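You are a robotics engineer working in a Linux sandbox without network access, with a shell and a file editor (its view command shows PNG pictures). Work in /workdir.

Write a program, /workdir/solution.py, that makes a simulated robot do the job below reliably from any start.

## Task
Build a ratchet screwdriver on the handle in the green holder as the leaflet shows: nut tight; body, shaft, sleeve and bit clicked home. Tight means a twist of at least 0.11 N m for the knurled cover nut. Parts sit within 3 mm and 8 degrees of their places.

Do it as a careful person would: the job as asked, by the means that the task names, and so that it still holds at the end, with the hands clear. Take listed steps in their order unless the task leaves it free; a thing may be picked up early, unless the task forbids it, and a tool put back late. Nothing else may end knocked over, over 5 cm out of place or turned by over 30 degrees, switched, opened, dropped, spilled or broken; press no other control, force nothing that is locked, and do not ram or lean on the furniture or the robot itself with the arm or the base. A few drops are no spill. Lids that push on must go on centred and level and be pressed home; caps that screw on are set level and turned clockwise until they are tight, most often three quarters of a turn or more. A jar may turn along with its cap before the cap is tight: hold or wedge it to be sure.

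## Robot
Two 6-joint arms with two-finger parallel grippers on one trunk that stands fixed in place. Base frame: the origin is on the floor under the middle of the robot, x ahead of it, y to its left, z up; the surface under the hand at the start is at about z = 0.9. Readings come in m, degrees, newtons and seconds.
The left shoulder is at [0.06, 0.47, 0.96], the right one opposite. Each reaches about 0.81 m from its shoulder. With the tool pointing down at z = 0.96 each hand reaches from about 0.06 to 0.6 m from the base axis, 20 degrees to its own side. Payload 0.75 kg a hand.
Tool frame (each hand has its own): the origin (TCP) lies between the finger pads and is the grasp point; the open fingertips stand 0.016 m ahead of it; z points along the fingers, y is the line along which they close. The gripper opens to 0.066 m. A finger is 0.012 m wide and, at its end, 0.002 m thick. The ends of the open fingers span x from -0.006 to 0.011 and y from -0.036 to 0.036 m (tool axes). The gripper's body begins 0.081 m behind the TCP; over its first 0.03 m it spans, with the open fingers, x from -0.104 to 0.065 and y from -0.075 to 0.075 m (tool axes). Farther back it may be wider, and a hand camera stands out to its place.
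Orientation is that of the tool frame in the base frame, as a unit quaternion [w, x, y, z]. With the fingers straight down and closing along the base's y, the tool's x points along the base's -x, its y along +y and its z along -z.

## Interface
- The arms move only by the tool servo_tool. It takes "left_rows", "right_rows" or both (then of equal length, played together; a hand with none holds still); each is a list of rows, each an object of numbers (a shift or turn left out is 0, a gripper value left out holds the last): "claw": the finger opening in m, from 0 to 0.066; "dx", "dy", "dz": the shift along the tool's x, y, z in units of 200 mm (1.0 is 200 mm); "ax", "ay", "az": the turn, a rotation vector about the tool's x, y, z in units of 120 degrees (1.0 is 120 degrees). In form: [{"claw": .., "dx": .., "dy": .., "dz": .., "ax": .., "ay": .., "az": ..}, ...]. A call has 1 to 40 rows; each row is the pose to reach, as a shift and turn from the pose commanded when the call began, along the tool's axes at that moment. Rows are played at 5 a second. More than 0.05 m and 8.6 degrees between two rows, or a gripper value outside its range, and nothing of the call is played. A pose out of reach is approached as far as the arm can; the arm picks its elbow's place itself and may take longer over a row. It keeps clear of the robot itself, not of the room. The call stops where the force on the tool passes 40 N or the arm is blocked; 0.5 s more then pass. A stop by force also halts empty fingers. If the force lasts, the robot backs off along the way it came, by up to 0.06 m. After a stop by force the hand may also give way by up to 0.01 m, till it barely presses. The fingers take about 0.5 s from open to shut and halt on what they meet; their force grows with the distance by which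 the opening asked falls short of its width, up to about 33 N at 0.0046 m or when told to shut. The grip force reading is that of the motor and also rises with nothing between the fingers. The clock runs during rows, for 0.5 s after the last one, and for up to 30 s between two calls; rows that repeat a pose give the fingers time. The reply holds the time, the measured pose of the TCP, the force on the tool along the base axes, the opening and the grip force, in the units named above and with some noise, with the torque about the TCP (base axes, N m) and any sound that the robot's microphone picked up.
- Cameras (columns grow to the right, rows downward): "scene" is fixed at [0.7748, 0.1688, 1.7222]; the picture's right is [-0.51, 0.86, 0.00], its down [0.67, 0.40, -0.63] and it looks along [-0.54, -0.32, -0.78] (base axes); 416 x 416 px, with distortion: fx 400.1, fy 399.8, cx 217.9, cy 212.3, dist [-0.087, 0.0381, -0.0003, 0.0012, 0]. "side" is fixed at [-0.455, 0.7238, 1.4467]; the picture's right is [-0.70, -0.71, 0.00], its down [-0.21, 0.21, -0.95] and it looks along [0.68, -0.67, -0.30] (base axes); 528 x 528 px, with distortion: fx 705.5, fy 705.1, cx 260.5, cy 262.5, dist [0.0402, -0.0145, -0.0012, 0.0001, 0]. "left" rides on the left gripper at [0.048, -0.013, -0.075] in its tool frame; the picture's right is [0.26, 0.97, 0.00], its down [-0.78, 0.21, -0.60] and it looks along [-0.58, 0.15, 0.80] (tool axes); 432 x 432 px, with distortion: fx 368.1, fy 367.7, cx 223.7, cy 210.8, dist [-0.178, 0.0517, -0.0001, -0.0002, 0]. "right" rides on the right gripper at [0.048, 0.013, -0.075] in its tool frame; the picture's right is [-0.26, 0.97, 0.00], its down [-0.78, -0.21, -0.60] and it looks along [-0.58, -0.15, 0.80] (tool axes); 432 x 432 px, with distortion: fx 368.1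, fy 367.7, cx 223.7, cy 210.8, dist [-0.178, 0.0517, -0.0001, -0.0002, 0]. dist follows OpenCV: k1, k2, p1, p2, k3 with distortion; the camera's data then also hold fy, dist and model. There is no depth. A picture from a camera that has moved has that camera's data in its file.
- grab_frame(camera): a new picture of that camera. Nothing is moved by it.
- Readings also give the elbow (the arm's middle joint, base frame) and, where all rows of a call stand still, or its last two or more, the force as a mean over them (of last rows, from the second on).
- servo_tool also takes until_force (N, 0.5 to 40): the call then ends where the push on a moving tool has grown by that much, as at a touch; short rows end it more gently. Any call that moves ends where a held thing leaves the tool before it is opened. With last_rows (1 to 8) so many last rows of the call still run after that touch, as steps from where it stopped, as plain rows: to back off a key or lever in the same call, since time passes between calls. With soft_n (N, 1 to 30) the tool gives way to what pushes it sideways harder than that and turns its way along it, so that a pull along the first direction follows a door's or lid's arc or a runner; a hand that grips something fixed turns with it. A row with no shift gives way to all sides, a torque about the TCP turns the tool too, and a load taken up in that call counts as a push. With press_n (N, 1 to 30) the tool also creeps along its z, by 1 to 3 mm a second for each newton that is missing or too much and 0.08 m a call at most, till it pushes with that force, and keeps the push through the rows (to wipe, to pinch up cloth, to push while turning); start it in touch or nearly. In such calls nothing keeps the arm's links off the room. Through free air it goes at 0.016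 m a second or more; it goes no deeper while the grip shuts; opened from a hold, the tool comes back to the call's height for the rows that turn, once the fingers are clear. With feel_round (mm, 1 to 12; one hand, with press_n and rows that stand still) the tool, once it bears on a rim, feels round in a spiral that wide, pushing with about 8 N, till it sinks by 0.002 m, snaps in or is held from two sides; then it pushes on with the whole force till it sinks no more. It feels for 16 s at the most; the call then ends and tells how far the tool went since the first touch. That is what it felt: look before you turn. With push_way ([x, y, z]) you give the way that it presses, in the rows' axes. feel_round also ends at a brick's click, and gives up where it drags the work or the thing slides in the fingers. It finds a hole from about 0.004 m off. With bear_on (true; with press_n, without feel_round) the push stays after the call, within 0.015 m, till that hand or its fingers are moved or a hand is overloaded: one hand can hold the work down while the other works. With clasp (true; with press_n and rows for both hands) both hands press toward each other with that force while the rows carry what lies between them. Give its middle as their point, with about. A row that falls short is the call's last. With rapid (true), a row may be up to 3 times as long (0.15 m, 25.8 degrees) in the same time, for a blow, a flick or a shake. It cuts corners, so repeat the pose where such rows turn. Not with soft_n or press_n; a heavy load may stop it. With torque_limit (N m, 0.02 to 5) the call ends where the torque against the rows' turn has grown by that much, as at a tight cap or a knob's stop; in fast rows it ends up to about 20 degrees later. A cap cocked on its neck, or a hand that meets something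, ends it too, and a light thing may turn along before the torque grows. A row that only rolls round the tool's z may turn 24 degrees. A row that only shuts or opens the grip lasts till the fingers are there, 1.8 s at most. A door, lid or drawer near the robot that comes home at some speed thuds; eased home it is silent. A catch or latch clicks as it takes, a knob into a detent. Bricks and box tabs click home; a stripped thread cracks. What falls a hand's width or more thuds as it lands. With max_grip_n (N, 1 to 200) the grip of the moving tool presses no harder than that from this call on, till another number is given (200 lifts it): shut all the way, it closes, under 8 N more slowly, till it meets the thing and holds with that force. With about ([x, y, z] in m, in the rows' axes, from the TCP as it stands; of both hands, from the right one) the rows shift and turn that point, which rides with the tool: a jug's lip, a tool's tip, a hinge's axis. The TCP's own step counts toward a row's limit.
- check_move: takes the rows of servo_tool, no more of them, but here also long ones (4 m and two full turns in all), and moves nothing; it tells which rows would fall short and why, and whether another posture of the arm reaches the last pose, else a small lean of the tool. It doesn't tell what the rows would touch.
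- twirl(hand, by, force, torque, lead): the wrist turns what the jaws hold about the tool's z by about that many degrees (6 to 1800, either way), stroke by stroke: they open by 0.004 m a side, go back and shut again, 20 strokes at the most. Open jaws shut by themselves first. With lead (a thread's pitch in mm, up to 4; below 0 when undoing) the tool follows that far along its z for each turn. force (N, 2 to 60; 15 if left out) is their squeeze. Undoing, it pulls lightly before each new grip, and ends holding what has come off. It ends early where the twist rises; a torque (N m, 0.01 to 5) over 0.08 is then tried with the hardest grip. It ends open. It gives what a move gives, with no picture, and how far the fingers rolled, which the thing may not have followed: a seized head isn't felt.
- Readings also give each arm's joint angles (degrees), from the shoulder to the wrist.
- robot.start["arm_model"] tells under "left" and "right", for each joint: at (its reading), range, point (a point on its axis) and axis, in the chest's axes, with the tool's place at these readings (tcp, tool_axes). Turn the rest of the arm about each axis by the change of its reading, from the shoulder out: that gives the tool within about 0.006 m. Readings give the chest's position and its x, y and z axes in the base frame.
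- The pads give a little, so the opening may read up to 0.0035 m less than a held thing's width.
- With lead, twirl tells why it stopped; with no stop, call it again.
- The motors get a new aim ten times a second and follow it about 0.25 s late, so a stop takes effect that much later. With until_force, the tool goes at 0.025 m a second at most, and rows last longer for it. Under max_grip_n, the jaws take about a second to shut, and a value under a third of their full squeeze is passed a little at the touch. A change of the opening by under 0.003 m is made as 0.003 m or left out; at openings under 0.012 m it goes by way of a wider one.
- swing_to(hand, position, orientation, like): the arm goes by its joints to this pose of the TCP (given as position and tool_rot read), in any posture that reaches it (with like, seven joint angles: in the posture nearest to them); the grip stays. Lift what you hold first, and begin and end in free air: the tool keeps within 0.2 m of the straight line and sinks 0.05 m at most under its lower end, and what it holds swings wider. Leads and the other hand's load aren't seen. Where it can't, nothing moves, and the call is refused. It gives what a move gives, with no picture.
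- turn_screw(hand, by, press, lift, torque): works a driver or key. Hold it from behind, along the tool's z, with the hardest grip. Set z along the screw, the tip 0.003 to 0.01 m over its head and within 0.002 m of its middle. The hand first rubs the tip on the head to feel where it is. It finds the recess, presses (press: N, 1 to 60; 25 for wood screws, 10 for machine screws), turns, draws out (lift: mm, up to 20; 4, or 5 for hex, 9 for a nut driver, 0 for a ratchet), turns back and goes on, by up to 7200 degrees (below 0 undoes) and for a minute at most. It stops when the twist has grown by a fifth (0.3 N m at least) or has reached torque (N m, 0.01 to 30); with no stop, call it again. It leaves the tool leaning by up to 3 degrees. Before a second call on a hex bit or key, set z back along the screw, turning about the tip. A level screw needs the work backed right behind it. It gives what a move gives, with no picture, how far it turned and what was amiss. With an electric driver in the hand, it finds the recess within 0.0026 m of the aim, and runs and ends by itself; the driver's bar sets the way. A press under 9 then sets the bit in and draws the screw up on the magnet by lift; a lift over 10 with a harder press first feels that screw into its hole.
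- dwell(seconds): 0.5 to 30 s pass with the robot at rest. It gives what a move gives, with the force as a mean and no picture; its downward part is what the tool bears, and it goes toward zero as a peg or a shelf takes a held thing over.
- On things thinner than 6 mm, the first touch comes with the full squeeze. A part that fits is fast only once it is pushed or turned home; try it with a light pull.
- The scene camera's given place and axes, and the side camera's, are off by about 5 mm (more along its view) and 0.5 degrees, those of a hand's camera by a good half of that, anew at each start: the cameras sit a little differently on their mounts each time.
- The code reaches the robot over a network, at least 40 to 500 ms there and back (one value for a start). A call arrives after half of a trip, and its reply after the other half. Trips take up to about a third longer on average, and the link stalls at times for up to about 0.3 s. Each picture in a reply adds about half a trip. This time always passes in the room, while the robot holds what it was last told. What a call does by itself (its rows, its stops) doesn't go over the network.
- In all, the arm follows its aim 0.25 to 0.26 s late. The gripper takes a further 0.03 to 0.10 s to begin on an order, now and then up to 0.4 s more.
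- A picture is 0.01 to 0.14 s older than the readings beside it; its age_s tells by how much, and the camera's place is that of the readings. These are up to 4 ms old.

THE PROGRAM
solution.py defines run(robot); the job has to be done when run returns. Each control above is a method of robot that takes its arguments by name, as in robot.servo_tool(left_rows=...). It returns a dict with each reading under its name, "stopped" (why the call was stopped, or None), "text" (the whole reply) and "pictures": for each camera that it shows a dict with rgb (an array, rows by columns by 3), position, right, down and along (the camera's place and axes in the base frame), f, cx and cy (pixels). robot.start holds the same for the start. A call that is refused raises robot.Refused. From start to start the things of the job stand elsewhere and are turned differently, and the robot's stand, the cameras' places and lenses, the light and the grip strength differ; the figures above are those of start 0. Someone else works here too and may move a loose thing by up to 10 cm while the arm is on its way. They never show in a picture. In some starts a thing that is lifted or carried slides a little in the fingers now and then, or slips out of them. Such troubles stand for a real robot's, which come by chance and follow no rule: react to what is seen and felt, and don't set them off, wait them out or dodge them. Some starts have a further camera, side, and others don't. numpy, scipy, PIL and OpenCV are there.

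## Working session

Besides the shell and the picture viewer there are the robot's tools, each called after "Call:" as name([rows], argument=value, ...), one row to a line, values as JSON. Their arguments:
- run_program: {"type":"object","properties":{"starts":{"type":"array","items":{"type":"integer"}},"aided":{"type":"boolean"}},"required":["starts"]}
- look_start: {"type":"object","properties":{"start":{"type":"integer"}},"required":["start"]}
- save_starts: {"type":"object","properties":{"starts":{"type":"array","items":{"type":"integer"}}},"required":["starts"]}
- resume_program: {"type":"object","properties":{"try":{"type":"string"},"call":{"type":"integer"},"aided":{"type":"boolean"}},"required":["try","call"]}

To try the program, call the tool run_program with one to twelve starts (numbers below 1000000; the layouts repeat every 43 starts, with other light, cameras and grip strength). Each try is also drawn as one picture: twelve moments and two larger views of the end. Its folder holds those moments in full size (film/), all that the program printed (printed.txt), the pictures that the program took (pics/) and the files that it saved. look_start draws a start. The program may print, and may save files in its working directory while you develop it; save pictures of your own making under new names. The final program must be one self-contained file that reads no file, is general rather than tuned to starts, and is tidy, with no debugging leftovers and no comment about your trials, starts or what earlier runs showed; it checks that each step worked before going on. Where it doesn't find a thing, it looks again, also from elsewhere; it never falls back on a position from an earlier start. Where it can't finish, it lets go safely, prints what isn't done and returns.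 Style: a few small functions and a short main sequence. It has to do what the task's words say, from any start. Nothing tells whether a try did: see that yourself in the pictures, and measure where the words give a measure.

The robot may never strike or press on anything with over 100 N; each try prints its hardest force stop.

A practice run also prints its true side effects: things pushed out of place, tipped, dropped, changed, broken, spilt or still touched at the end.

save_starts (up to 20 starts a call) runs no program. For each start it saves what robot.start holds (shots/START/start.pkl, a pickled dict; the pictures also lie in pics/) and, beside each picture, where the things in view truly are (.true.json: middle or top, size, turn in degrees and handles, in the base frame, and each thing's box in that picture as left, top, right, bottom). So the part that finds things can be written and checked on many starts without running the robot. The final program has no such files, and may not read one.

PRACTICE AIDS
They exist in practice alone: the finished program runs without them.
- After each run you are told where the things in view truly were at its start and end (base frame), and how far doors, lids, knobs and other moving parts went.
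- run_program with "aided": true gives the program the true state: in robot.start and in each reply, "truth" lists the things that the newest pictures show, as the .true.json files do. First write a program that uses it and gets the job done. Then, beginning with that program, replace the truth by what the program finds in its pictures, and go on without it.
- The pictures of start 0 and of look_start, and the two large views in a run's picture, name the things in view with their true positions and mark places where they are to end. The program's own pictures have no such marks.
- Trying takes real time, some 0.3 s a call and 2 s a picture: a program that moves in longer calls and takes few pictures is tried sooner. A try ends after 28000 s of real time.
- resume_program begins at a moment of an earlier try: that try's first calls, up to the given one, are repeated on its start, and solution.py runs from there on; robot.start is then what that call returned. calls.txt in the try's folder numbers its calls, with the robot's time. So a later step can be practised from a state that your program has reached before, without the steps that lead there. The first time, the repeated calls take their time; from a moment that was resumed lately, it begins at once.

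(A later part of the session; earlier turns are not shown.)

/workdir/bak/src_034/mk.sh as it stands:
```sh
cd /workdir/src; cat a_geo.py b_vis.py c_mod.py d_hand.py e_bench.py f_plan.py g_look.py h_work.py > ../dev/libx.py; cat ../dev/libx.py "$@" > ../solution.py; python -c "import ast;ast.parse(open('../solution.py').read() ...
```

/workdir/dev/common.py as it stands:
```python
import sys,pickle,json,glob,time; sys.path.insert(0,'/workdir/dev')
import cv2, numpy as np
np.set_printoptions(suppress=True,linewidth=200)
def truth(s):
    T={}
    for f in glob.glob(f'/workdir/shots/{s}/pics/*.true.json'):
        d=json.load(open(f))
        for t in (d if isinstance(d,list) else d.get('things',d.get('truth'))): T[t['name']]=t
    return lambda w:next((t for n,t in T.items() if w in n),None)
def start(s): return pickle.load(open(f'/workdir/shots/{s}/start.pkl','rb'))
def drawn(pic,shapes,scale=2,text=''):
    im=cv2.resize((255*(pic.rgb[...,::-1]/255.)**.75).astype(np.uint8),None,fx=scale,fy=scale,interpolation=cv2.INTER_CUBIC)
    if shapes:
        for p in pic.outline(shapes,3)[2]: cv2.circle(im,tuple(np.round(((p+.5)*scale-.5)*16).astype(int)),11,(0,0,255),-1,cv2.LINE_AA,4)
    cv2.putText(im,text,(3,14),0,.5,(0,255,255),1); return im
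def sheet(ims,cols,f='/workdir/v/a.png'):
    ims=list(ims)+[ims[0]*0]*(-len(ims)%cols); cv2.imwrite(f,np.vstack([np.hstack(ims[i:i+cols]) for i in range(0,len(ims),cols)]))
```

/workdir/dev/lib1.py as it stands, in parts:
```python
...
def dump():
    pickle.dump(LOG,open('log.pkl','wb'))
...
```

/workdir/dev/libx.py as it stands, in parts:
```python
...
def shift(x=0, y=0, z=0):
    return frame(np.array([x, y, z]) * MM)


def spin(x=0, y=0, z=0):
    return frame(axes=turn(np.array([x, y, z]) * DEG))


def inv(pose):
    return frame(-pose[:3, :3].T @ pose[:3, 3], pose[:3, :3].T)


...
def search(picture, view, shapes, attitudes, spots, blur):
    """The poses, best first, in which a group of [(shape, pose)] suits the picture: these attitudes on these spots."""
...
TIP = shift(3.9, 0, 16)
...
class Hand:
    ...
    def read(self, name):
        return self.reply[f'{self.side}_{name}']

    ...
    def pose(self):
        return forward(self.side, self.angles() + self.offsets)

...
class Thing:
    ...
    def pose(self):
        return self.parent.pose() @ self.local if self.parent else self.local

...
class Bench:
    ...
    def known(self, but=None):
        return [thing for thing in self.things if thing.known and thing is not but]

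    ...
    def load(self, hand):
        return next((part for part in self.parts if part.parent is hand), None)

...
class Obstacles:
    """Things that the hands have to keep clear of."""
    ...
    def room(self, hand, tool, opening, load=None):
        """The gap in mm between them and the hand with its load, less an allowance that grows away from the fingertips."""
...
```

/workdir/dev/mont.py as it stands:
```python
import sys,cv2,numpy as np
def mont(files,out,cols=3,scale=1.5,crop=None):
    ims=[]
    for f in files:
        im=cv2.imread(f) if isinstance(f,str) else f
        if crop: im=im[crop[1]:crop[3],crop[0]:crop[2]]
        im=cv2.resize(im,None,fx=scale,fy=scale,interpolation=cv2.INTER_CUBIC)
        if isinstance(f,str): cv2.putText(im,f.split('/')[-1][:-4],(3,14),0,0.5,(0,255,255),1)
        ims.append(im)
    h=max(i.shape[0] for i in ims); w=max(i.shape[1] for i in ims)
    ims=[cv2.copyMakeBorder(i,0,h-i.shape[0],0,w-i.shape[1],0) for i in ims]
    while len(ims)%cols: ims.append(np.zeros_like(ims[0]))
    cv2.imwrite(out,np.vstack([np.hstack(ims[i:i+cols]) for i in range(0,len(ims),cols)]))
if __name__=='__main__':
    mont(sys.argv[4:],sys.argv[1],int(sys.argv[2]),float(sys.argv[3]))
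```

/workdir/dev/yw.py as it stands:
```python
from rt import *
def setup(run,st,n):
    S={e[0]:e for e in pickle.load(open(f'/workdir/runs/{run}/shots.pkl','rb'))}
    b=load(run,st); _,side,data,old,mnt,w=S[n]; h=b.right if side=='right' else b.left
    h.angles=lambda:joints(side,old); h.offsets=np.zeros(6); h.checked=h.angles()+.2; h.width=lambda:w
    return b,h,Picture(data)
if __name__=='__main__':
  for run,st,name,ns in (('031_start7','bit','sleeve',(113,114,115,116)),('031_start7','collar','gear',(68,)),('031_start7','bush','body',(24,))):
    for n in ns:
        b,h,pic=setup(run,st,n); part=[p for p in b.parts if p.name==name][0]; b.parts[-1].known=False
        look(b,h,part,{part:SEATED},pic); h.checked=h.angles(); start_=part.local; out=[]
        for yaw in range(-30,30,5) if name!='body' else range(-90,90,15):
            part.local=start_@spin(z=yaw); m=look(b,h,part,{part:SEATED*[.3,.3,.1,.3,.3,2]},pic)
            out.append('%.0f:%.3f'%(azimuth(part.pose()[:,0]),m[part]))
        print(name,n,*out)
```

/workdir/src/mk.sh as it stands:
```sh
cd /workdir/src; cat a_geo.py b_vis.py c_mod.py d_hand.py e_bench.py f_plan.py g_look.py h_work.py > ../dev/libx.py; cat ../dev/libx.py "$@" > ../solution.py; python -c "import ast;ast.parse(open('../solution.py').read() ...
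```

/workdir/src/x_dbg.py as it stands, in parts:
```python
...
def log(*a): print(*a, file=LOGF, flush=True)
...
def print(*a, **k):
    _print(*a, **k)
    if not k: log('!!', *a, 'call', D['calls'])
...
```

View /workdir/v/a.png

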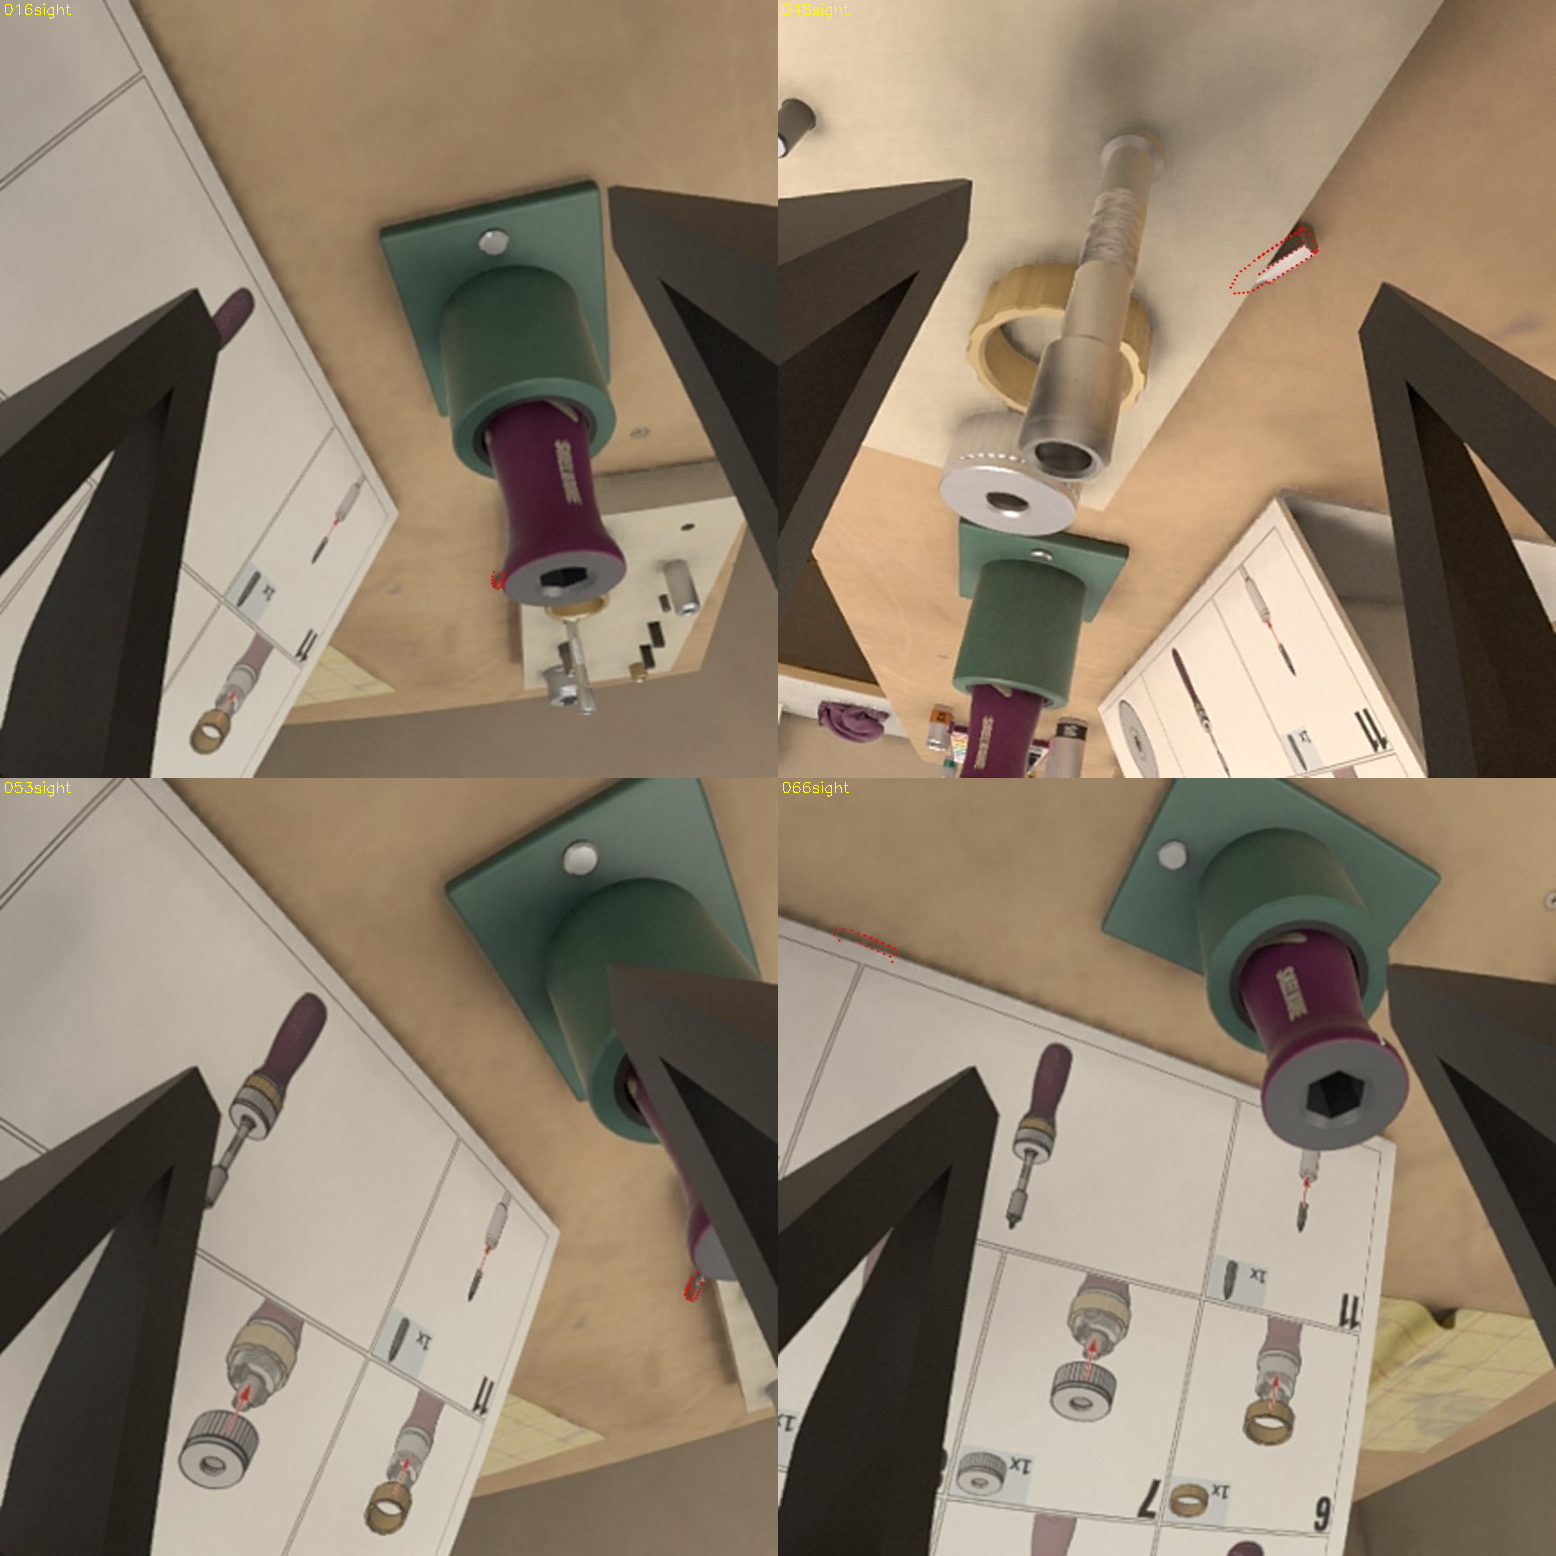

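```bash
cd /workdir/dev; cat pl2.py rt.py; sh ../src/mk.sh x_dbg.py; time python pl2.py bit 37 10 38 2>&1 | tail -20 | cut -c1-200
```

```text
from pl import *
def desc(m,src):
    lean=lambda t:np.arccos(-t[2,2])/DEG*np.sign(-t[2,0])
    return f"{m.hand.side[0].upper()}{m.cost:.0f}/{lean(src@m.pick):.0f}"+(f">{lean(m.target@m.hold):.0f}" if src[2,2]<.7 else '')+('' if m.place.mouth else ('b' if m.target[2,3]>.92 else 't')+('' if upright(m.target) else '_'))+('E' if abs(m.hold[2,1])>.7 else '')+('S' if abs(m.hold-m.pick).max()>1e-6 else '')
def chain(b,p):
    out=[]
    for k in range(5):
        m=next_move(b,p)
        if not m.hand: out.append('NONE'); break
        out.append(desc(m,p.pose())); p.put(m.place.parent or b.footing(m.target),m.target)
        if p.parent is b.host(p): break
    p.parent,p.local=b.host(p),shift(*p.kind.seat)
    return ','.join(out)
def early(b):
    p=b.parts[-1]; later=b.finished(p); late=next_move(later,p)
    if late.cost<250: return 'late%.0f'%late.cost
    m=next_move(b,p,later)
    if m.cost+RELAY>late.cost: return 'late%.0f/%.0f'%(late.cost,m.cost)
    d='%.0f:'%late.cost+desc(m,p.pose()); p.put(b.footing(m.target),m.target); return d
if __name__=='__main__':
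  for s in map(int,sys.argv[2:]):
    if s not in LAY or LAY[s]['board'] is None or LAY[s]['bit'] is None: continue
    b=make(s); t0=time.time(); setbit(b,s,0); e=early(b)
    if sys.argv[1]=='bit':
        for p in b.parts[:-1]: p.parent,p.local=b.host(p),shift(*p.kind.seat)
    line=[chain(b,p) for p in (b.parts[-1:] if sys.argv[1]=='bit' else b.parts)]
    print(s,' '.join(line[:-1]),'|',e,line[-1],'%.0fs'%(time.time()-t0),flush=True)
from common import *
import types
src=open('/workdir/dev/libx.py').read(); exec(src)
def load(run,part):
    H,T,_,_=pickle.load(open(f'/workdir/runs/{run}/state_{part}.pkl','rb'))
    Hand.mount_error=lambda s:np.zeros(6)
    bench=Bench(types.SimpleNamespace(start=H[0]['reply'])); by={t.name:t for t in bench.things}
    for h,d in zip(bench.hands,H): h.__dict__.update(d)
    for t,(p,l,k) in zip(bench.things,T): t.parent,t.local,t.known=by.get(p),l,k
    bench.leaflet.shape=bench.leaflet.shape.mask()
    return bench
if __name__=='__main__':
    b=load('031_start4','bit'); b.parts[-1].known=False; ob=Obstacles(b.known()); h=b.right
    S=pickle.load(open('/workdir/runs/031_start4/shots.pkl','rb')); p0=[s for s in S if s[0]==136][0][3]
    print(p0[:3,3],(joints('right',p0)/DEG).round())
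    h.pose=lambda:p0
    pts=apply(frame([.329,-.123,.903])@spin(z=159)@spin(y=90),SHAPES['bit'].skin)
    for k in range(6):
        _,tool=vantage(b,pts,.16,ob,[h]); w=h.way(route(h,tool,66,ob,None),20); q=joints('right',w)/DEG
        print(tool[:3,3].round(3),q[-1].round(),'min',q.min(0).round(),'max',q.max(0).round(),'step',abs(np.diff(q,axis=0)).max(0).round())
    d=json.load(open('/workdir/shots/4/pics/000_scene.true.json'))
    for t in (d if isinstance(d,list) else d.get('things',d.get('truth'))):
        if 'leaf' in t['name'] or 'board' in t['name'] or 'bit' in t['name']: print(t)
10  | late275/306 L275/0>0b_E,L140/-45>45t,R41/30 24s
38  | late129 L129/40>-50b,R15/20 15s
real	0m39.859s
user	0m34.241s
sys	0m4.435s
```

```bash
cd /workdir/dev; python - <<'E'
import pickle,numpy as np,json,glob
L=pickle.load(open('lay.pkl','rb'))
print(type(L), len(L))
k=list(L)[0] if isinstance(L,dict) else 0
print(str(L[k])[:1200])
E
cat lay.py | head -40
```

```text
<class 'dict'> 40
{'holder': array([[ 0.99999521,  0.00309434,  0.        ,  0.369782  ],
       [-0.00309434,  0.99999521,  0.        , -0.17418712],
       [ 0.        ,  0.        ,  1.        ,  0.9       ],
       [ 0.        ,  0.        ,  0.        ,  1.        ]]), 'leaflet': array([[ 0.99996692, -0.00813392,  0.        ,  0.57082796],
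       [ 0.00813392,  0.99996692,  0.        , -0.22214003],
       [ 0.        ,  0.        ,  1.        ,  0.9       ],
       [ 0.        ,  0.        ,  0.        ,  1.        ]]), 'board': array([[1.   , 0.   , 0.   , 0.395],
       [0.   , 1.   , 0.   , 0.092],
       [0.   , 0.   , 1.   , 0.925],
       [0.   , 0.   , 0.   , 1.   ]]), 'bit': ([0.426, -0.101, 0.903], 69.0)}
from common import *; from libx import *
HOLD=[(holder_shape(),np.eye(4)),(handle_shape(),shift(z=8))]; LEAF=[(leaflet_shape(),np.eye(4))]
out={}
for s in range(40):
    T=truth(s); pic=Picture(start(s)['pictures']['scene']); d=np.repeat([5,.5],3)
    a,h=sight(pic,pic.pose,d,HOLD,[spin(z=a) for a in (-20,0,20)],grid((.25,.62),(-.45,.2),6),3)
    if T('bare'): h=frame([*T('bare')['centre'][:2],.9])
    x,y=h[:2,3]; b,l=sight(pic,pic.pose,d,LEAF,[spin(z=a) for a in range(-15,16,3)],grid((x+.12,x+.3),(y-.2,y+.1),8),3)
    B=T('parts board'); bit=T('head bit')
    out[s]=dict(holder=h,leaflet=l,board=B and frame([*B['centre'][:2],.925])@spin(z=B['yaw']+90),bit=bit and (bit['centre'],bit['yaw']))
    print(s,'%.2f'%a,h[:2,3].round(3),'%.0f'%azimuth(h[:,0]),'| %.2f'%b,(l-h)[:2,3].round(3),'%.0f'%azimuth(l[:,0]),T('leaflet') and (l[:2,3]-T('leaflet')['centre'][:2]).round(3),'|',B and (B['centre'][:2],B['yaw']+90),out[s]['bit'])
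pickle.dump(out,open('lay.pkl','wb'))
```

```bash
cd /workdir/dev; cat pl.py | head -30; python - <<'E'
import pickle,numpy as np,glob,re
L=pickle.load(open('lay.pkl','rb'))
print([s for s in L if L[s]['bit'] is None],[s for s in L if L[s]['board'] is None])
for f in sorted(glob.glob('/workdir/runs/03[1-9]_start*/log.txt')):
    s=int(re.search(r'start(\d+)',f).group(1))%43
    if L[s]['bit'] is None:
        m=re.search(r'glance bit .* T \[([-\d.]+), ([-\d.]+)\] y(-?\d+) t90',open(f).read())
        if m: L[s]['bit']=([float(m[1]),float(m[2]),.903],float(m[3])); print(s,L[s]['bit'])
print([s for s in L if L[s]['bit'] is None])
pickle.dump(L,open('lay.pkl','wb'))
for s in L:
    if L[s]['bit'] and L[s]['board'] is not None:
        p=np.r_[L[s]['bit'][0],1]; b=(np.linalg.inv(L[s]['board'])@p)[:2]*1e3; h=(np.linalg.inv(L[s]['holder'])@p)[:2]*1e3
        print(s,b.round(),h.round(),'gap board %.0f holder %.0f'%(max(abs(b)-[62,140]),max(abs(h)-[37.5,49.5])),end=' | ' if s%2==0 else '\n')
E
python pl2.py bit 37 | cut -c1-200
```

```text
from common import *; from libx import *
import types
Hand.mount_error=lambda s:np.zeros(6)
LAY=pickle.load(open('lay.pkl','rb'))
for s in (24,37):
    G=pickle.load(open(f'/workdir/runs/029_start{s}/g.pkl','rb')); T={t['name']:t for g in G for t in g[5]}
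    B=T['beige parts board']; LAY[s]['board']=frame([*B['centre'][:2],.925])@spin(z=B['yaw']+90); b=T.get('new cross-head bit'); LAY[s]['bit']=b and (b['centre'],b['yaw'])
LAY[34]["holder"]=frame([.596,-.069,.9])@spin(z=45); LAY[34]["leaflet"]=frame([.804,.011,.9])@spin(z=41)
ST=start(0)
def make(s):
    L=LAY[s]; b=Bench(types.SimpleNamespace(start=ST)); b.board.local,b.holder.local,b.leaflet.local=L['board'],L['holder'],L['leaflet']
    for t in b.things: t.known=True
    return b
def desc(m,src):
    lean=lambda t:np.arccos(-t[2,2])/DEG*np.sign(-t[2,0])
    return f"{m.hand.side[0].upper()}{m.cost:.0f}/{lean(src@m.grasp):.0f}"+(f">{lean(m.target@m.grasp):.0f}" if src[2,2]<.7 else '')+('' if m.place.mouth else 'b' if m.place.parent else 't')+('E' if m.width==25 else '')
def chain(b,p):
    out=[]
    for k in range(4):
        try: m=next_move(b,p)
        except Mishap: out.append('NONE'); break
        out.append(desc(m,p.pose())); p.put(m.place.parent,m.target)
        if p.parent is b.host(p): break
    p.parent,p.local=b.host(p),shift(*p.kind.seat)
    return ','.join(out)
def early(b):
    p=b.parts[-1]
    try:
        m=next_move(b.finished(p),p)
        if m.cost<120: return 'late'
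[37] [24, 29, 33]
37 ([0.507, 0.104, 0.903], -30.0)
[]
0 [  31. -193.] [56. 73.] gap board 53 holder 24 | 1 [ -85. -186.] [-28.  68.] gap board 46 holder 18
2 [  24. -248.] [61. 42.] gap board 108 holder 24 | 3 [  -6. -174.] [-17.  91.] gap board 34 holder 42
4 [ -89. -182.] [-51.  96.] gap board 42 holder 46 | 5 [  97. -183.] [49. 86.] gap board 43 holder 37
6 [ 105. -181.] [ 91. 100.] gap board 43 holder 54 | 7 [-121. -149.] [-101.  154.] gap board 59 holder 104
8 [ -48. -218.] [-14.  74.] gap board 78 holder 25 | 9 [ -24. -272.] [-52.  28.] gap board 132 holder 14
10 [ 71. -35.] [ 53. 253.] gap board 9 holder 203 | 11 [  46. -208.] [43. 64.] gap board 68 holder 14
12 [ -28. -190.] [-77. 115.] gap board 50 holder 66 | 13 [-111.  -78.] [-98. 191.] gap board 49 holder 142
14 [122. -97.] [ 90. 133.] gap board 60 holder 84 | 15 [  42. -219.] [81. 54.] gap board 79 holder 44
16 [ -52. -214.] [-49.  84.] gap board 74 holder 34 | 17 [ -91. -149.] [-105.  157.] gap board 29 holder 107
18 [ -80. -189.] [-67.  98.] gap board 49 holder 48 | 19 [ -95. -163.] [-105.  130.] gap board 33 holder 80
20 [-111. -156.] [-82. 120.] gap board 49 holder 71 | 21 [-105. -130.] [-94. 136.] gap board 43 holder 86
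22 [-109. -186.] [-73.  72.] gap board 47 holder 36 | 23 [-117. -116.] [-114.  166.] gap board 55 holder 116
25 [-141.  -31.] [-133.  217.] gap board 79 holder 167
26 [-106. -220.] [-73.  44.] gap board 80 holder 36 | 27 [ 132. -154.] [86. 92.] gap board 70 holder 49
28 [ -55. -185.] [-57.  95.] gap board 45 holder 46 | 30 [-109.  -78.] [-109.  213.] gap board 47 holder 164 | 31 [ 112. -149.] [ 86. 116.] gap board 50 holder 66
32 [  70. -158.] [ 75. 124.] gap board 18 holder 74 | 34 [-115. -122.] [-166.  104.] gap board 53 holder 128 | 35 [  27. -195.] [62. 76.] gap board 55 holder 27
36 [-115. -102.] [-80. 155.] gap board 53 holder 106 | 37 [ 72. -40.] [ 47. 236.] gap board 10 holder 186
38 [ -72. -138.] [-70.  88.] gap board 10 holder 38 | 39 [ 94. -93.] [ 86. 205.] gap board 32 holder 156
```

```bash
cd /workdir/dev; sed -i "s/LAY\[s\]\['bit'\]=b and (b\['centre'\],b\['yaw'\])/LAY[s]['bit']=LAY[s]['bit'] or b and (b['centre'],b['yaw'])/" pl.py; grep -n "def setbit" -A4 pl.py; python pl2.py bit 37 | cut -c1-200; grep -E "^!!|^ find|^ found|MOUNT|^ plan bit|glance" ../runs/039_start53/log.txt | cut -c1-130 | awk '/glance/{n++; if ($0 ~ /T \[/) print; next}{print}' | head -40
```

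```text
37:def setbit(b,s,flip):
38-    c,y=LAY[s]['bit']; b.parts[-1].put(None,frame([*c[:2],.9])@spin(z=y-90+flip)@lying(b.parts[-1]))
39-if __name__=='__main__':
40-  for s in map(int,sys.argv[1:]):
41-    if LAY[s]['board'] is None or LAY[s]['bit'] is None: continue
37  | late1000/1000 NONE 13s
 find bit
  glance bit 0.37 [0.293, 0.013, 0.917] T [0.479, 0.138] y179 t90 z0.898
  glance bit 0.00 False T [0.479, 0.138] y179 t90 z0.898
  glance bit 0.72 [0.62, 0.176, 0.903] T [0.479, 0.138] y179 t90 z0.898
  glance bit 0.35 [0.613, 0.156, 0.903] T [0.479, 0.138] y179 t90 z0.898
  glance bit 0.00 False T [0.479, 0.138] y179 t90 z0.898
  glance bit 0.35 [0.369, -0.012, 0.917] T [0.479, 0.138] y179 t90 z0.898
  glance bit 0.64 [0.613, 0.172, 0.903] T [0.479, 0.138] y179 t90 z0.898
  glance bit 0.66 [0.612, 0.168, 0.903] T [0.479, 0.138] y179 t90 z0.898
  glance bit 0.00 False T [0.479, 0.138] y179 t90 z0.898
  glance bit 0.42 [0.466, -0.154, 0.903] T [0.479, 0.138] y179 t90 z0.898
  glance bit 0.23 [0.297, 0.387, 0.903] T [0.479, 0.138] y179 t90 z0.898
  glance bit 0.58 [0.615, 0.173, 0.903] T [0.479, 0.138] y179 t90 z0.898
  glance bit 0.30 [0.432, -0.168, 0.903] T [0.479, 0.138] y179 t90 z0.898
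  glance bit 0.00 False T [0.479, 0.138] y179 t90 z0.898
  glance bit 0.72 [0.612, 0.164, 0.903] T [0.479, 0.138] y179 t90 z0.898
  glance bit 0.30 [0.621, 0.136, 0.903] T [0.479, 0.138] y179 t90 z0.898
  glance bit 0.58 [0.477, 0.039, 0.903] T [0.479, 0.138] y179 t90 z0.898
  glance bit 0.00 False T [0.479, 0.138] y179 t90 z0.898
  glance bit 0.63 [0.615, 0.17, 0.903] T [0.479, 0.138] y179 t90 z0.898
  glance bit 0.65 [0.608, 0.164, 0.903] T [0.479, 0.138] y179 t90 z0.898
  glance bit 0.53 [0.617, 0.146, 0.903] T [0.479, 0.138] y179 t90 z0.898
  glance bit 0.00 False T [0.479, 0.138] y179 t90 z0.898
  glance bit 0.79 [0.626, 0.174, 0.903] T [0.479, 0.138] y179 t90 z0.898
  glance bit 0.41 [0.618, 0.151, 0.903] T [0.479, 0.138] y179 t90 z0.898
  glance bit 0.34 [0.503, -0.426, 0.917] T [0.479, 0.138] y179 t90 z0.898
  glance bit 0.00 False T [0.479, 0.138] y179 t90 z0.898
  glance bit 0.00 False T [0.479, 0.138] y179 t90 z0.898
  glance bit 0.00 False T [0.479, 0.138] y179 t90 z0.898
  glance bit 0.51 [0.412, -0.162, 0.903] T [0.479, 0.138] y179 t90 z0.898
  glance bit 0.48 [0.6, 0.203, 0.903] T [0.479, 0.138] y179 t90 z0.898
!! the bit is not to be seen call 113
 find bit
  glance bit 0.55 [0.442, 0.041, 0.928] T [0.479, 0.138] y179 t90 z0.898
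  glance bit 0.59 [0.293, 0.137, 0.917] T [0.479, 0.138] y179 t90 z0.898
  glance bit 0.57 [0.463, 0.12, 0.928] T [0.479, 0.138] y179 t90 z0.898
  glance bit 0.56 [0.61, 0.166, 0.903] T [0.479, 0.138] y179 t90 z0.898
  glance bit 0.79 [0.624, 0.173, 0.903] T [0.479, 0.138] y179 t90 z0.898
  glance bit 0.00 False T [0.479, 0.138] y179 t90 z0.898
  glance bit 0.00 False T [0.479, 0.138] y179 t90 z0.898
```

```bash
cd /workdir/runs/039_start72; n=$(grep -n "passed its limit" log.txt | head -1 | cut -d: -f1); sed -n "$((n-16)),$((n+14))p" log.txt | cut -c1-190; echo; n=$(grep -n "shaft is not where" log.txt | head -1 | cut -d: -f1); sed -n "$((n-5)),$((n+18))p" log.txt | cut -c1-170; n=$(grep -n "collar is not where" log.txt | head -1 | cut -d: -f1); sed -n "$((n-5)),$((n+6))p" log.txt | cut -c1-170
```

```text
   look 140 r d0.8 [-0.0 0.1 -0.0 -0.0 0.0 0.0] 0.77  shaft:0.69 [0.0 -0.0 -0.0 -0.0 -0.0 -0.0] T [0.423, -0.07] y-90 t0 z1.043
     enter [0.2 0.7 -2.6 -0.5 0.5 -0.1] F[-1.2, -1.8, -1.9] w0.0 9 None
     < 653  heard: snap
     press 12 F[-2.1, -2.7, -1.4] w0.0 2 None
   look 141 r d0.9 [-0.2 0.1 0.1 0.1 0.1 0.0] 0.76  shaft:0.66 [0.0 -0.0 -0.3 -0.1 -0.2 -0.0] T [0.423, -0.07] y-89 t0 z1.041
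DONE shaft yaw 1 T [0.423, -0.07] y-89 t0 z1.041
MOUNT magnet call 657 clock 1432.8 real 1392
 plan magnet left cost 100 lean 10 10 w6 to table up [0.352, 0.044, 0.9] [-43, 8, 102, 0, 59, -1] [-55, 28, 77, -2, 66, 11] 11s
   look 142 l d3.5 [-0.1 1.1 0.1 -0.0 -0.3 -0.2] 0.75  magnet:0.64 [-0.1 0.1 0.0 -0.0 -0.0 0.0] T [0.37, 0.179] y-88 t0 z0.921
   look 143 l d0.8 [0.0 -0.1 -0.2 -0.0 0.0 0.0] 0.75  magnet:0.65 [0.1 -0.0 0.0 0.0 0.0 -0.0] T [0.37, 0.179] y-88 t0 z0.921
   look 144 l d0.7 [0.2 0.0 -0.0 0.0 0.0 0.1] 0.75  magnet:0.66 [0.1 -0.0 -0.0 0.0 0.0 -0.0] T [0.37, 0.179] y-88 t0 z0.921
  picked F[0.7, 0.0, -1.5] w4.5
   route magnet 3 [ 0.  0. 50.] [ 0.  0. 66.] 2s
   look 145 l d3.7 [-0.6 0.9 -1.2 0.2 -0.1 -0.4] 0.76 board:0.79 magnet:-1.00 [0.0 0.0 -0.1 0.1 0.1 0.0] T [0.358, 0.041] y-112 t0 z0.917
   look 146 l d0.5 [0.0 0.0 0.0 0.0 0.0 0.0] 0.73 board:0.78 magnet:0.51 [-0.0 -0.0 0.0 -0.1 -0.2 -0.1] T [0.358, 0.041] y-112 t0 z0.917
    among 0 50 0 0 0 0 0 0 0 0 0 25 0 42 27 0 [-0.8 -0.1 -3.2 -0.2 -13.2 -0.3] yaw -19
     < 673 stopped in row 6 (left hand): the force on the tool passed its limit at 44 N (the readings are from after the stop); the commanded pose is now the measured one
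!! stopped in row 6 (left hand): the force on the tool passed its limit at 44 N (the readings are from after the stop); the commanded pose is now the measured one call 673
 recover [None, 'magnet'] [0.0, 4.5]
   route magnet 3 [0. 0. 0.] [0. 0. 7.] 1s
   look 147 l d2.2 [-1.3 1.2 -0.1 -0.0 -0.1 -0.1] 0.54/0.54 board:0.74 magnet:0.41 [-0.0 0.0 -0.1 0.0 -0.0 0.0] T [0.356, 0.101] y-93 t14 z0.93
   look 148 l d0.5 [-0.0 0.0 0.0 0.0 0.0 -0.0] 0.54/0.54 board:0.74 magnet:0.41 [0.0 0.0 -0.1 0.0 -0.0 0.0] T [0.356, 0.101] y-93 t14 z0.93
    among 40 33 34 0 33 40 48 0 0 0 0 0 0 0 45 38 [0.0 0.0 -0.1 0.0 -0.1 0.0] yaw -0
   look 149 l d0.6 [-0.0 0.4 0.2 -0.0 -0.0 0.0] 0.57/0.56 board:0.74 magnet:0.44 [0.0 -0.0 0.0 -0.0 -0.1 -0.0] T [0.358, 0.1] y-92 t13 z0.928
  release [0.6 1.0 6.8 0.4 -0.0 0.1] F[0.5, -1.2, 1.2] w4.5
MOUNT magnet call 685 clock 1506.2 real 1493
 find magnet
   look 150 l d2.6 [0.4 -0.4 -0.4 -0.2 0.0 0.0] 0.67 board:0.82 magnet:0.69 [-0.5 1.1 -0.0 -0.1 0.0 0.0] T [0.358, 0.101] y-93 t0 z0.925
   look 151 l d0.5 [-0.0 -0.0 0.0 0.0 -0.0 0.0] 0.68 board:0.83 magnet:0.66 [-0.0 0.0 -0.0 -0.0 0.0 0.0] T [0.358, 0.101] y-93 t0 z0.925
    among 66 [-0.0 0.0 -0.0 -0.0 0.0 0.0] yaw 0
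 found [0.351 0.105 0.925] T [0.358, 0.101] y-93 t0 z0.925

   look 115 r d4.0 [0.2 -0.6 0.2 0.4 0.0 0.1] 0.66  nut:0.69 [0.1 -0.2 -0.2 -0.1 0.6 -0.0] T [0.423, -0.07] y-95 t0 z1.033
DONE nut yaw 1 T [0.423, -0.07] y-95 t0 z1.033
MOUNT shaft call 543 clock 1195.7 real 1170
 plan shaft left cost 92 lean 10 10 w11 to board up [0.367, 0.092, 0.917] [-36, 14, 92, -1, 64, 7] [-51, 20, 81, 2, 68, -10] 10s
   look 116 l d3.4 [0.6 -0.6 -1.2 -0.3 -0.3 -0.4] 0.48/0.48  shaft:0.38 [0.1 -0.1 0.0 0.1 -0.1 -0.0] T [0.43, 0.196] y-88 t0 z0.913
!! the shaft is not where it was call 547
 recover [None, None] [49.8, 25.8]
MOUNT shaft call 550 clock 1219.4 real 1193
 find shaft
   look 117 l d1.8 [0.2 -1.4 0.1 -0.1 0.2 -0.2] 0.57 board:0.84 shaft:0.48 [-0.1 0.1 -0.0 0.2 0.1 0.0] T [0.43, 0.196] y-88 t0 z0.913
   look 118 l d0.5 [0.0 -0.0 0.0 0.0 0.0 -0.0] 0.57 board:0.84 shaft:0.48 [0.0 -0.0 0.0 0.0 0.0 0.0] T [0.43, 0.196] y-88 t0 z0.913
    among 48 48 48 49 48 49 [0.0 0.0 0.0 0.0 0.0 0.0] yaw 3
 found [0.422 0.2   0.913] T [0.43, 0.196] y-88 t0 z0.913
 plan shaft left cost 96 lean 10 10 w11 to board up [0.367, 0.092, 0.917] [-38, 14, 92, 2, 65, -11] [-50, 20, 81, -1, 68, 7] 9s
   look 119 l d1.6 [0.1 0.8 -0.4 0.1 -0.1 0.0] 0.50/0.50  shaft:0.34 [-0.0 -0.4 0.0 -0.1 0.0 0.0] T [0.43, 0.196] y-88 t0 z0.913
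!! the shaft is not where it was call 554
 recover [None, None] [49.8, 25.8]
MOUNT shaft call 557 clock 1235.3 real 1219
 find shaft
   look 120 l d2.0 [0.1 -0.1 0.2 0.1 0.2 0.1] 0.63 board:0.86 shaft:0.53 [-0.0 0.2 -0.0 0.1 0.3 0.0] T [0.43, 0.196] y-88 t0 z0.913
   look 121 l d0.5 [0.0 -0.0 0.0 0.0 0.0 0.0] 0.63 board:0.86 shaft:0.53 [0.0 0.0 0.0 0.0 0.0 0.0] T [0.43, 0.196] y-88 t0 z0.913
    among 53 55 55 54 55 54 [-0.0 0.1 -0.0 0.0 0.1 0.0] yaw 3
 found [0.422 0.2   0.913] T [0.43, 0.196] y-88 t0 z0.913
 plan shaft left cost 101 lean 10 10 w11 to board up [0.367, 0.092, 0.917] [-37, 15, 91, 2, 65, -11] [-53, 21, 81, 5, 69, -26] 10s
   look 81 r d1.0 [0.0 -0.5 -0.2 0.0 0.1 -0.0] 0.68  gear:0.66 [-0.0 0.0 0.4 -0.3 -0.3 0.1] T [0.423, -0.07] y-88 t0 z1.022
DONE gear yaw 1 T [0.423, -0.07] y-88 t0 z1.022
MOUNT collar call 339 clock 744.0 real 787
 plan collar left cost 67 lean 10 10 w38 to table up [0.332, 0.024, 0.9] [-39, 21, 83, -6, 67, 35] [-59, 29, 75, 1, 66, -4] 15s
   look 82 l d4.0 [-1.8 1.9 -1.2 0.1 -0.7 -0.1] 0.38/0.38  collar:0.07 [1.0 -0.5 -0.0 0.0 0.4 0.0] T [0.402, 0.157] y-88 t0 z0.925
!! the collar is not where it was call 343
 recover [None, None] [17.1, 52.8]
MOUNT collar call 346 clock 767.2 real 815
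 find collar
   look 83 l d4.0 [1.7 1.5 -2.1 -0.1 0.1 -0.3] 0.36/0.47 board:0.81 collar:0.37 [-30.5 9.6 0.6 1.9 -4.7 -0.7] T [0.402, 0.157] y-88 t0 z0.925
   look 84 l d0.5 [0.0 0.0 -0.0 -0.0 0.0 0.0] 0.56 board:0.81 collar:0.53 [-0.0 0.0 -0.0 -0.1 0.2 0.0] T [0.402, 0.157] y-88 t0 z0.925
    among 53 [0.7 0.4 -0.5 -2.0 5.0 0.1] yaw 2
```

```bash
cd /workdir; ls runs/039_start72/14[4-7]* runs/039_start72/08[23]* runs/039_start72/116*; grep -nE "^67[0-6]" runs/039_start72/calls.txt | cut -c1-260; python dev/mont.py v/a.png 3 0.6 runs/039_start72/144magnet.jpg runs/039_start72/145magnet.jpg runs/039_start72/146magnet.jpg runs/039_start72/082collar.jpg runs/039_start72/083collar.jpg runs/039_start72/116shaft.jpg
```

```text
runs/039_start72/082collar.jpg
runs/039_start72/083collar.jpg
runs/039_start72/116shaft.jpg
runs/039_start72/144magnet.jpg
runs/039_start72/145magnet.jpg
runs/039_start72/146magnet.jpg
runs/039_start72/147magnet.jpg
670:670 1465.4 s servo_tool
671:671 1470.1 s servo_tool
672:672 1470.2 s grab_frame
673:673 1478.8 s servo_tool
674:674 1479.8 s servo_tool
675:675 1482.2 s servo_tool
676:676 1483.0 s swing_to
```

View /workdir/v/a.png

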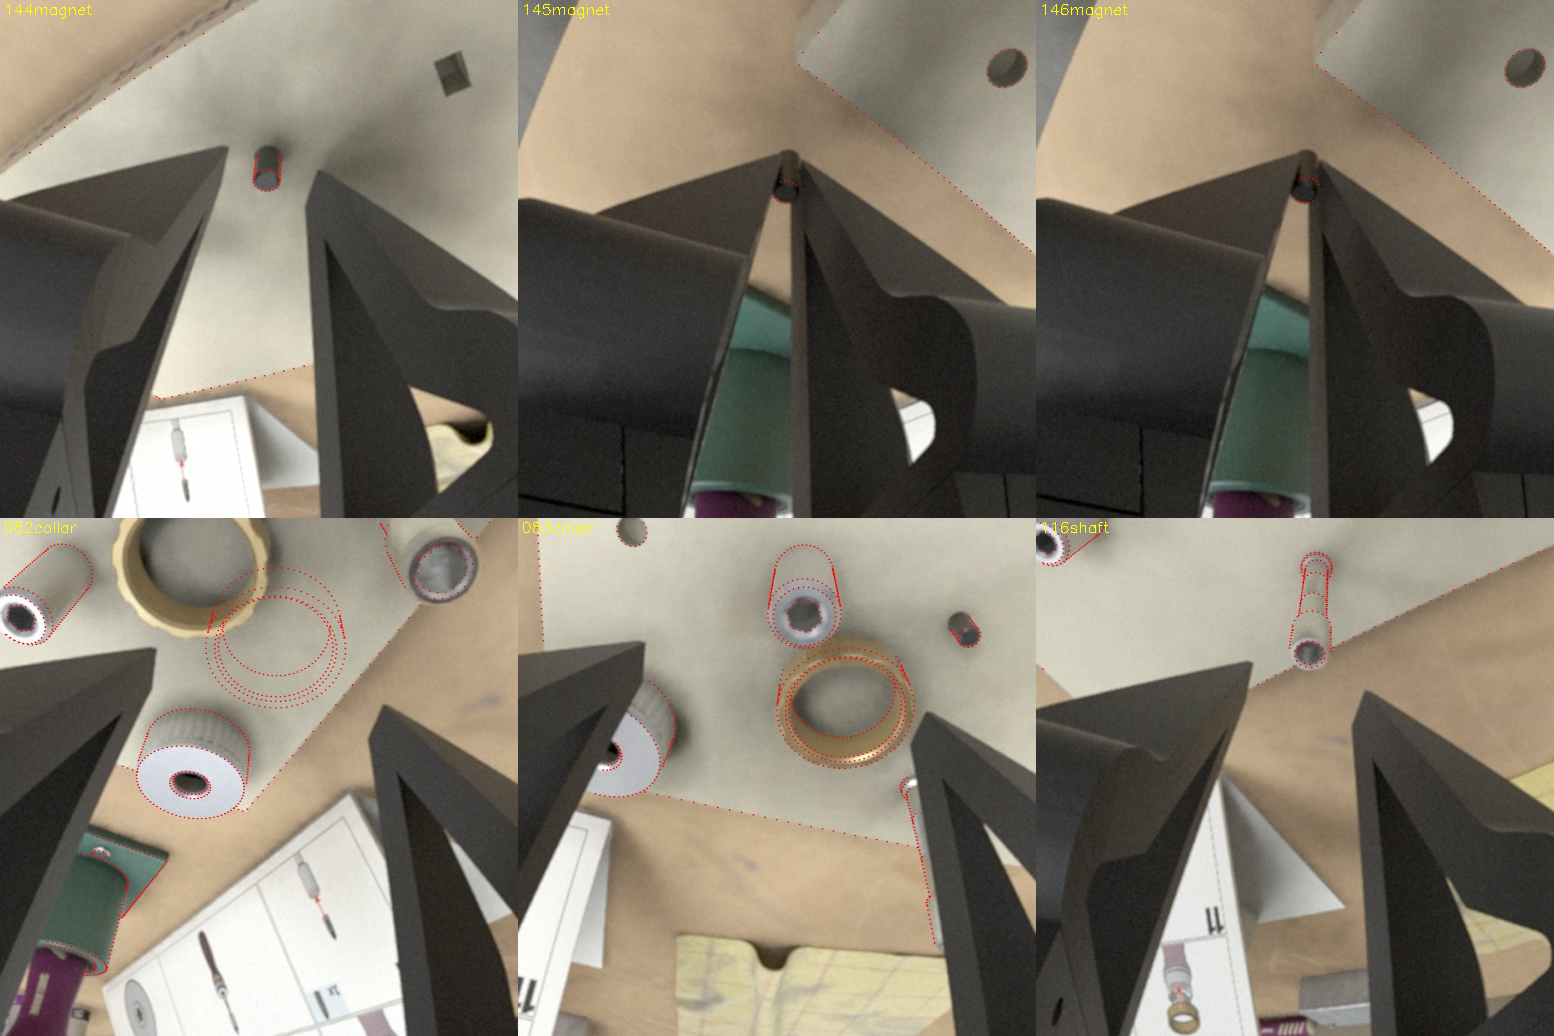

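```bash
cd /workdir/dev; python - <<'E'
from yw import *
b,h,pic=setup('039_start72','magnet',146)
mag=[p for p in b.parts if p.name=='magnet'][0]; ob=Obstacles(b.known(but=mag))
tool=h.pose(); print(tool[:3,3])
for sw in (0,-6,-13,6,13):
    t=shift(z=-11)@tool@TIP@spin(y=sw)@inv(TIP)
    print(sw,'%.1f'%ob.room(h,t,5), [(th.name,round(Obstacles([th]).room(h,t,5))) for th in b.known(but=mag) if Obstacles([th]).room(h,t,5)<3])
E
grep -c . ../runs/039_start72/printed.txt; grep -B1 -A3 "magnet is not where" ../runs/039_start82/log.txt | cut -c1-170;  grep -B6 -A3 "pawl 2 is not where" ../runs/039_start44/log.txt | cut -c1-170
```

```text
[0.35255491 0.04373521 0.94029313]
0 5.7 []
-6 6.3 []
-13 4.6 []
6 -4.5 [('handle', -2), ('body', -3), ('pawl 1', 1), ('collar', -4), ('nut', -4)]
13 -18.9 [('handle', -15), ('body', -16), ('bush', -7), ('pawl 1', -14), ('gear', -8), ('collar', -18), ('nut', -19), ('shaft', -6)]
4
     < 672  heard: thud
!! the magnet is not where it was call 673
 recover [None, None] [11.5, 11.5]
MOUNT magnet call 676 clock 1495.5 real 1467
 find magnet
   look 103 r d2.6 [1.2 0.6 1.3 0.1 -0.3 0.2] 0.71 body:0.70 pawl 2:0.66 [0.1 -0.0 -0.0 -0.0 0.1 -0.0] T [0.422, -0.211] y90 t1 z1.019 | [0.444, -0.211] y71 t7 z1.035
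     enter [20.0 15.4 -4.2 3.0 -5.7 -3.3] F[-0.9, -0.5, -1.9] w3.8 20 None
     sink [10.5 15.9 0.1 3.2 -3.3 -0.9] F[4.9, 6.6, 5.9] w3.8 4 True
   look 104 r d1.1 [1.1 0.8 -0.0 -0.2 0.1 0.1] 0.61/0.62 body:0.63 pawl 2:0.30 [-0.3 -0.1 -0.2 -0.4 -0.1 -0.6] T [0.42, -0.213] y89 t3 z1.02 | [0.438, -0.222] y76 t47 z1.
  release [11.3 13.8 5.4 3.5 -1.9 -16.0] F[4.9, 6.6, 5.9] w3.8
     < 531  heard: thud
!! the pawl 2 is not where it was call 532
 recover [None, None] [10.7, 10.7]
MOUNT pawl 2 call 535 clock 1293.9 real 1237
 find pawl 2
```

```bash
cd /workdir/runs; n=$(grep -n "MOUNT pawl 2" 039_start44/log.txt | head -1 | cut -d: -f1); sed -n "$n,$((n+22))p" 039_start44/log.txt | cut -c1-215; echo; n=$(grep -n "magnet is not where" 039_start82/log.txt | head -1 | cut -d: -f1); sed -n "$((n-12)),$((n))p" 039_start82/log.txt | cut -c1-190
```

```text
MOUNT pawl 2 call 246 clock 578.7 real 700
 plan pawl 2 right cost 64 lean 35 35 w5 to body up [0.422, -0.228, 1.019] [66, 42, 54, -29, 63, 58] [45, -3, 101, -28, 58, 54] 16s
   look 65 r d4.0 [-1.0 0.2 0.6 0.0 0.6 -0.3] 0.63  pawl 2:0.55 [-0.2 -0.1 0.0 -0.3 -0.2 -0.1] T [0.423, -0.21] y90 t0 z1.019 | [0.392, 0.061] y-74 t0 z0.916
   look 66 r d0.9 [0.3 -0.2 -0.3 0.1 0.1 0.1] 0.69  pawl 2:0.60 [0.1 -0.2 0.0 -0.1 -0.0 0.3] T [0.423, -0.21] y90 t0 z1.019 | [0.392, 0.061] y-74 t0 z0.916
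   look 67 r d0.7 [-0.2 0.3 0.5 0.0 -0.0 0.0] 0.67  pawl 2:0.63 [-0.1 0.2 -0.0 -0.1 -0.1 0.1] T [0.423, -0.21] y90 t0 z1.019 | [0.392, 0.061] y-74 t0 z0.916
  picked F[5.2, 8.3, 2.1] w3.8
   route pawl 2 5 [ 0.  0. 60.] [0. 0. 5.] 6s
   look 68 r d4.0 [-2.1 1.7 0.8 -0.0 0.6 -0.2] 0.73 body:0.73 pawl 2:0.76 [-0.2 0.1 0.3 0.0 -0.4 0.3] T [0.423, -0.21] y90 t0 z1.019 | [0.42, -0.229] y-90 t2 z1.062
   look 69 r d0.8 [0.1 0.1 0.1 0.0 0.0 -0.0] 0.72 body:0.72 pawl 2:0.73 [0.0 0.0 -0.0 -0.0 0.1 -0.0] T [0.423, -0.21] y90 t0 z1.019 | [0.424, -0.231] y-89 t1 z1.05
     enter [-0.1 0.6 -2.4 0.0 0.1 -0.6] F[1.7, 1.6, 0.3] w3.8 12 None
     sink [-0.7 1.1 0.1 0.1 0.0 0.1] F[1.4, 2.8, -0.6] w3.8 4 False
   look 70 r d1.0 [0.1 -0.5 0.3 -0.0 0.3 -0.1] 0.61 body:0.66 pawl 2:-1.00 [-0.1 -0.0 -0.1 -0.1 0.2 -0.1] T [0.423, -0.21] y90 t0 z1.019 | [0.422, -0.231] y-90 t1 z1.025
   look 71 r d0.5 [0.0 0.0 0.0 0.0 -0.0 -0.0] 0.63/0.64 body:0.67 pawl 2:0.54 [-0.0 0.0 0.1 -0.2 -0.1 -0.1] T [0.423, -0.21] y90 t0 z1.019 | [0.422, -0.231] y-90 t1 z1.025
    among 0 0 0 0 0 0 55 0 0 41 0 0 36 0 0 48 [2.8 0.1 -2.2 -0.2 11.6 -0.2] yaw 1
   route pawl 2 3 [ 0.  0. 10.] [0. 0. 0.] 0s
   look 72 r d1.2 [0.0 -0.5 -0.1 -0.4 0.2 0.1] 0.70 body:0.71 pawl 2:0.72 [0.1 -0.0 -0.2 0.1 0.4 0.1] T [0.422, -0.211] y90 t1 z1.019 | [0.421, -0.233] y-89 t1 z1.059
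   look 73 r d0.5 [-0.0 0.0 0.0 0.0 0.0 0.0] 0.72 body:0.72 pawl 2:0.76 [0.1 0.0 -0.0 -0.3 0.3 -0.1] T [0.422, -0.211] y90 t1 z1.019 | [0.421, -0.233] y-89 t1 z1.059
    among 72 62 72 70 46 38 36 53 50 43 49 43 47 46 73 76 74 64 [1.1 -0.3 -2.0 -102.0 -1.4 -136.2] yaw 172
   look 74 r d0.5 [-0.0 0.0 0.0 0.0 0.0 -0.0] 0.73 body:0.72 pawl 2:0.77 [0.0 0.0 -0.0 -0.0 0.0 0.0] T [0.422, -0.211] y90 t1 z1.019 | [0.421, -0.233] y-89 t1 z1.059
    among 76 74 67 [0.0 0.0 0.0 -0.1 0.1 0.0] yaw 172
   look 75 r d4.0 [-1.3 0.4 2.3 -0.1 0.6 0.8] 0.66 body:-1.00 pawl 2:0.76 [0.0 0.0 -0.1 0.1 0.1 0.1] T [0.422, -0.211] y90 t1 z1.019 | [0.479, -0.165] y92 t19 z0.983
     enter [65.9 71.1 -42.6 15.0 -17.4 -10.6] F[6.3, 3.5, 2.8] w3.8 20 None
     sink [65.9 71.9 -27.6 15.0 -17.4 -10.6] F[6.3, 3.5, 2.8] w3.8 0 True

   look 141 r d0.6 [0.1 -0.2 0.0 0.0 -0.0 0.0] 0.86  magnet:0.81 [-0.1 0.1 -0.0 -0.0 -0.0 -0.0] T [0.309, -0.012] y-111 t0 z0.9
  picked F[2.9, 6.0, -0.4] w4.6
   route magnet 3 [ -5.  -9. 227.] [0. 0. 0.] 5s
   look 142 r d4.0 [-0.6 -0.4 2.5 -0.2 0.1 -0.2] 0.60 shaft:0.47 magnet:-1.00 [-0.2 -0.0 -0.1 -0.0 0.2 -0.0] T [0.375, -0.118] y-121 t1 z1.132
   look 143 r d0.5 [-0.0 -0.0 0.0 -0.0 0.0 -0.0] 0.59/0.60 shaft:0.49 magnet:0.38 [0.0 0.0 0.0 -0.1 -0.0 0.0] T [0.375, -0.118] y-121 t1 z1.132
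    among 0 0 0 0 0 0 0 0 0 30 26 27 28 31 33 37 [7.4 0.1 9.8 -0.1 11.1 0.3] yaw -31
   look 144 r d2.6 [-0.9 -1.0 -1.1 0.1 0.2 -0.1] 0.66/0.66 shaft:0.61 magnet:0.35 [-0.1 0.0 0.0 0.0 -0.1 0.0] T [0.371, -0.123] y-121 t12 z1.134
     enter [0.1 0.5 -1.8 0.0 1.3 -0.4] F[-0.3, -0.5, -1.2] w4.6 16 None
     sink [0.3 0.7 -0.9 -0.1 -0.1 -0.1] F[1.0, -0.2, -2.0] w4.6 1 True
   look 145 r d0.7 [0.2 0.2 -0.0 -0.0 -0.1 0.2] 0.64/0.65 shaft:0.57 magnet:0.35 [0.0 -0.0 -0.0 0.0 0.1 -0.0] T [0.373, -0.12] y-120 t11 z1.12
  release [0.0 0.9 2.0 -0.2 -0.3 0.1] F[1.0, -0.2, -2.0] w4.6
     < 672  heard: thud
!! the magnet is not where it was call 673
```

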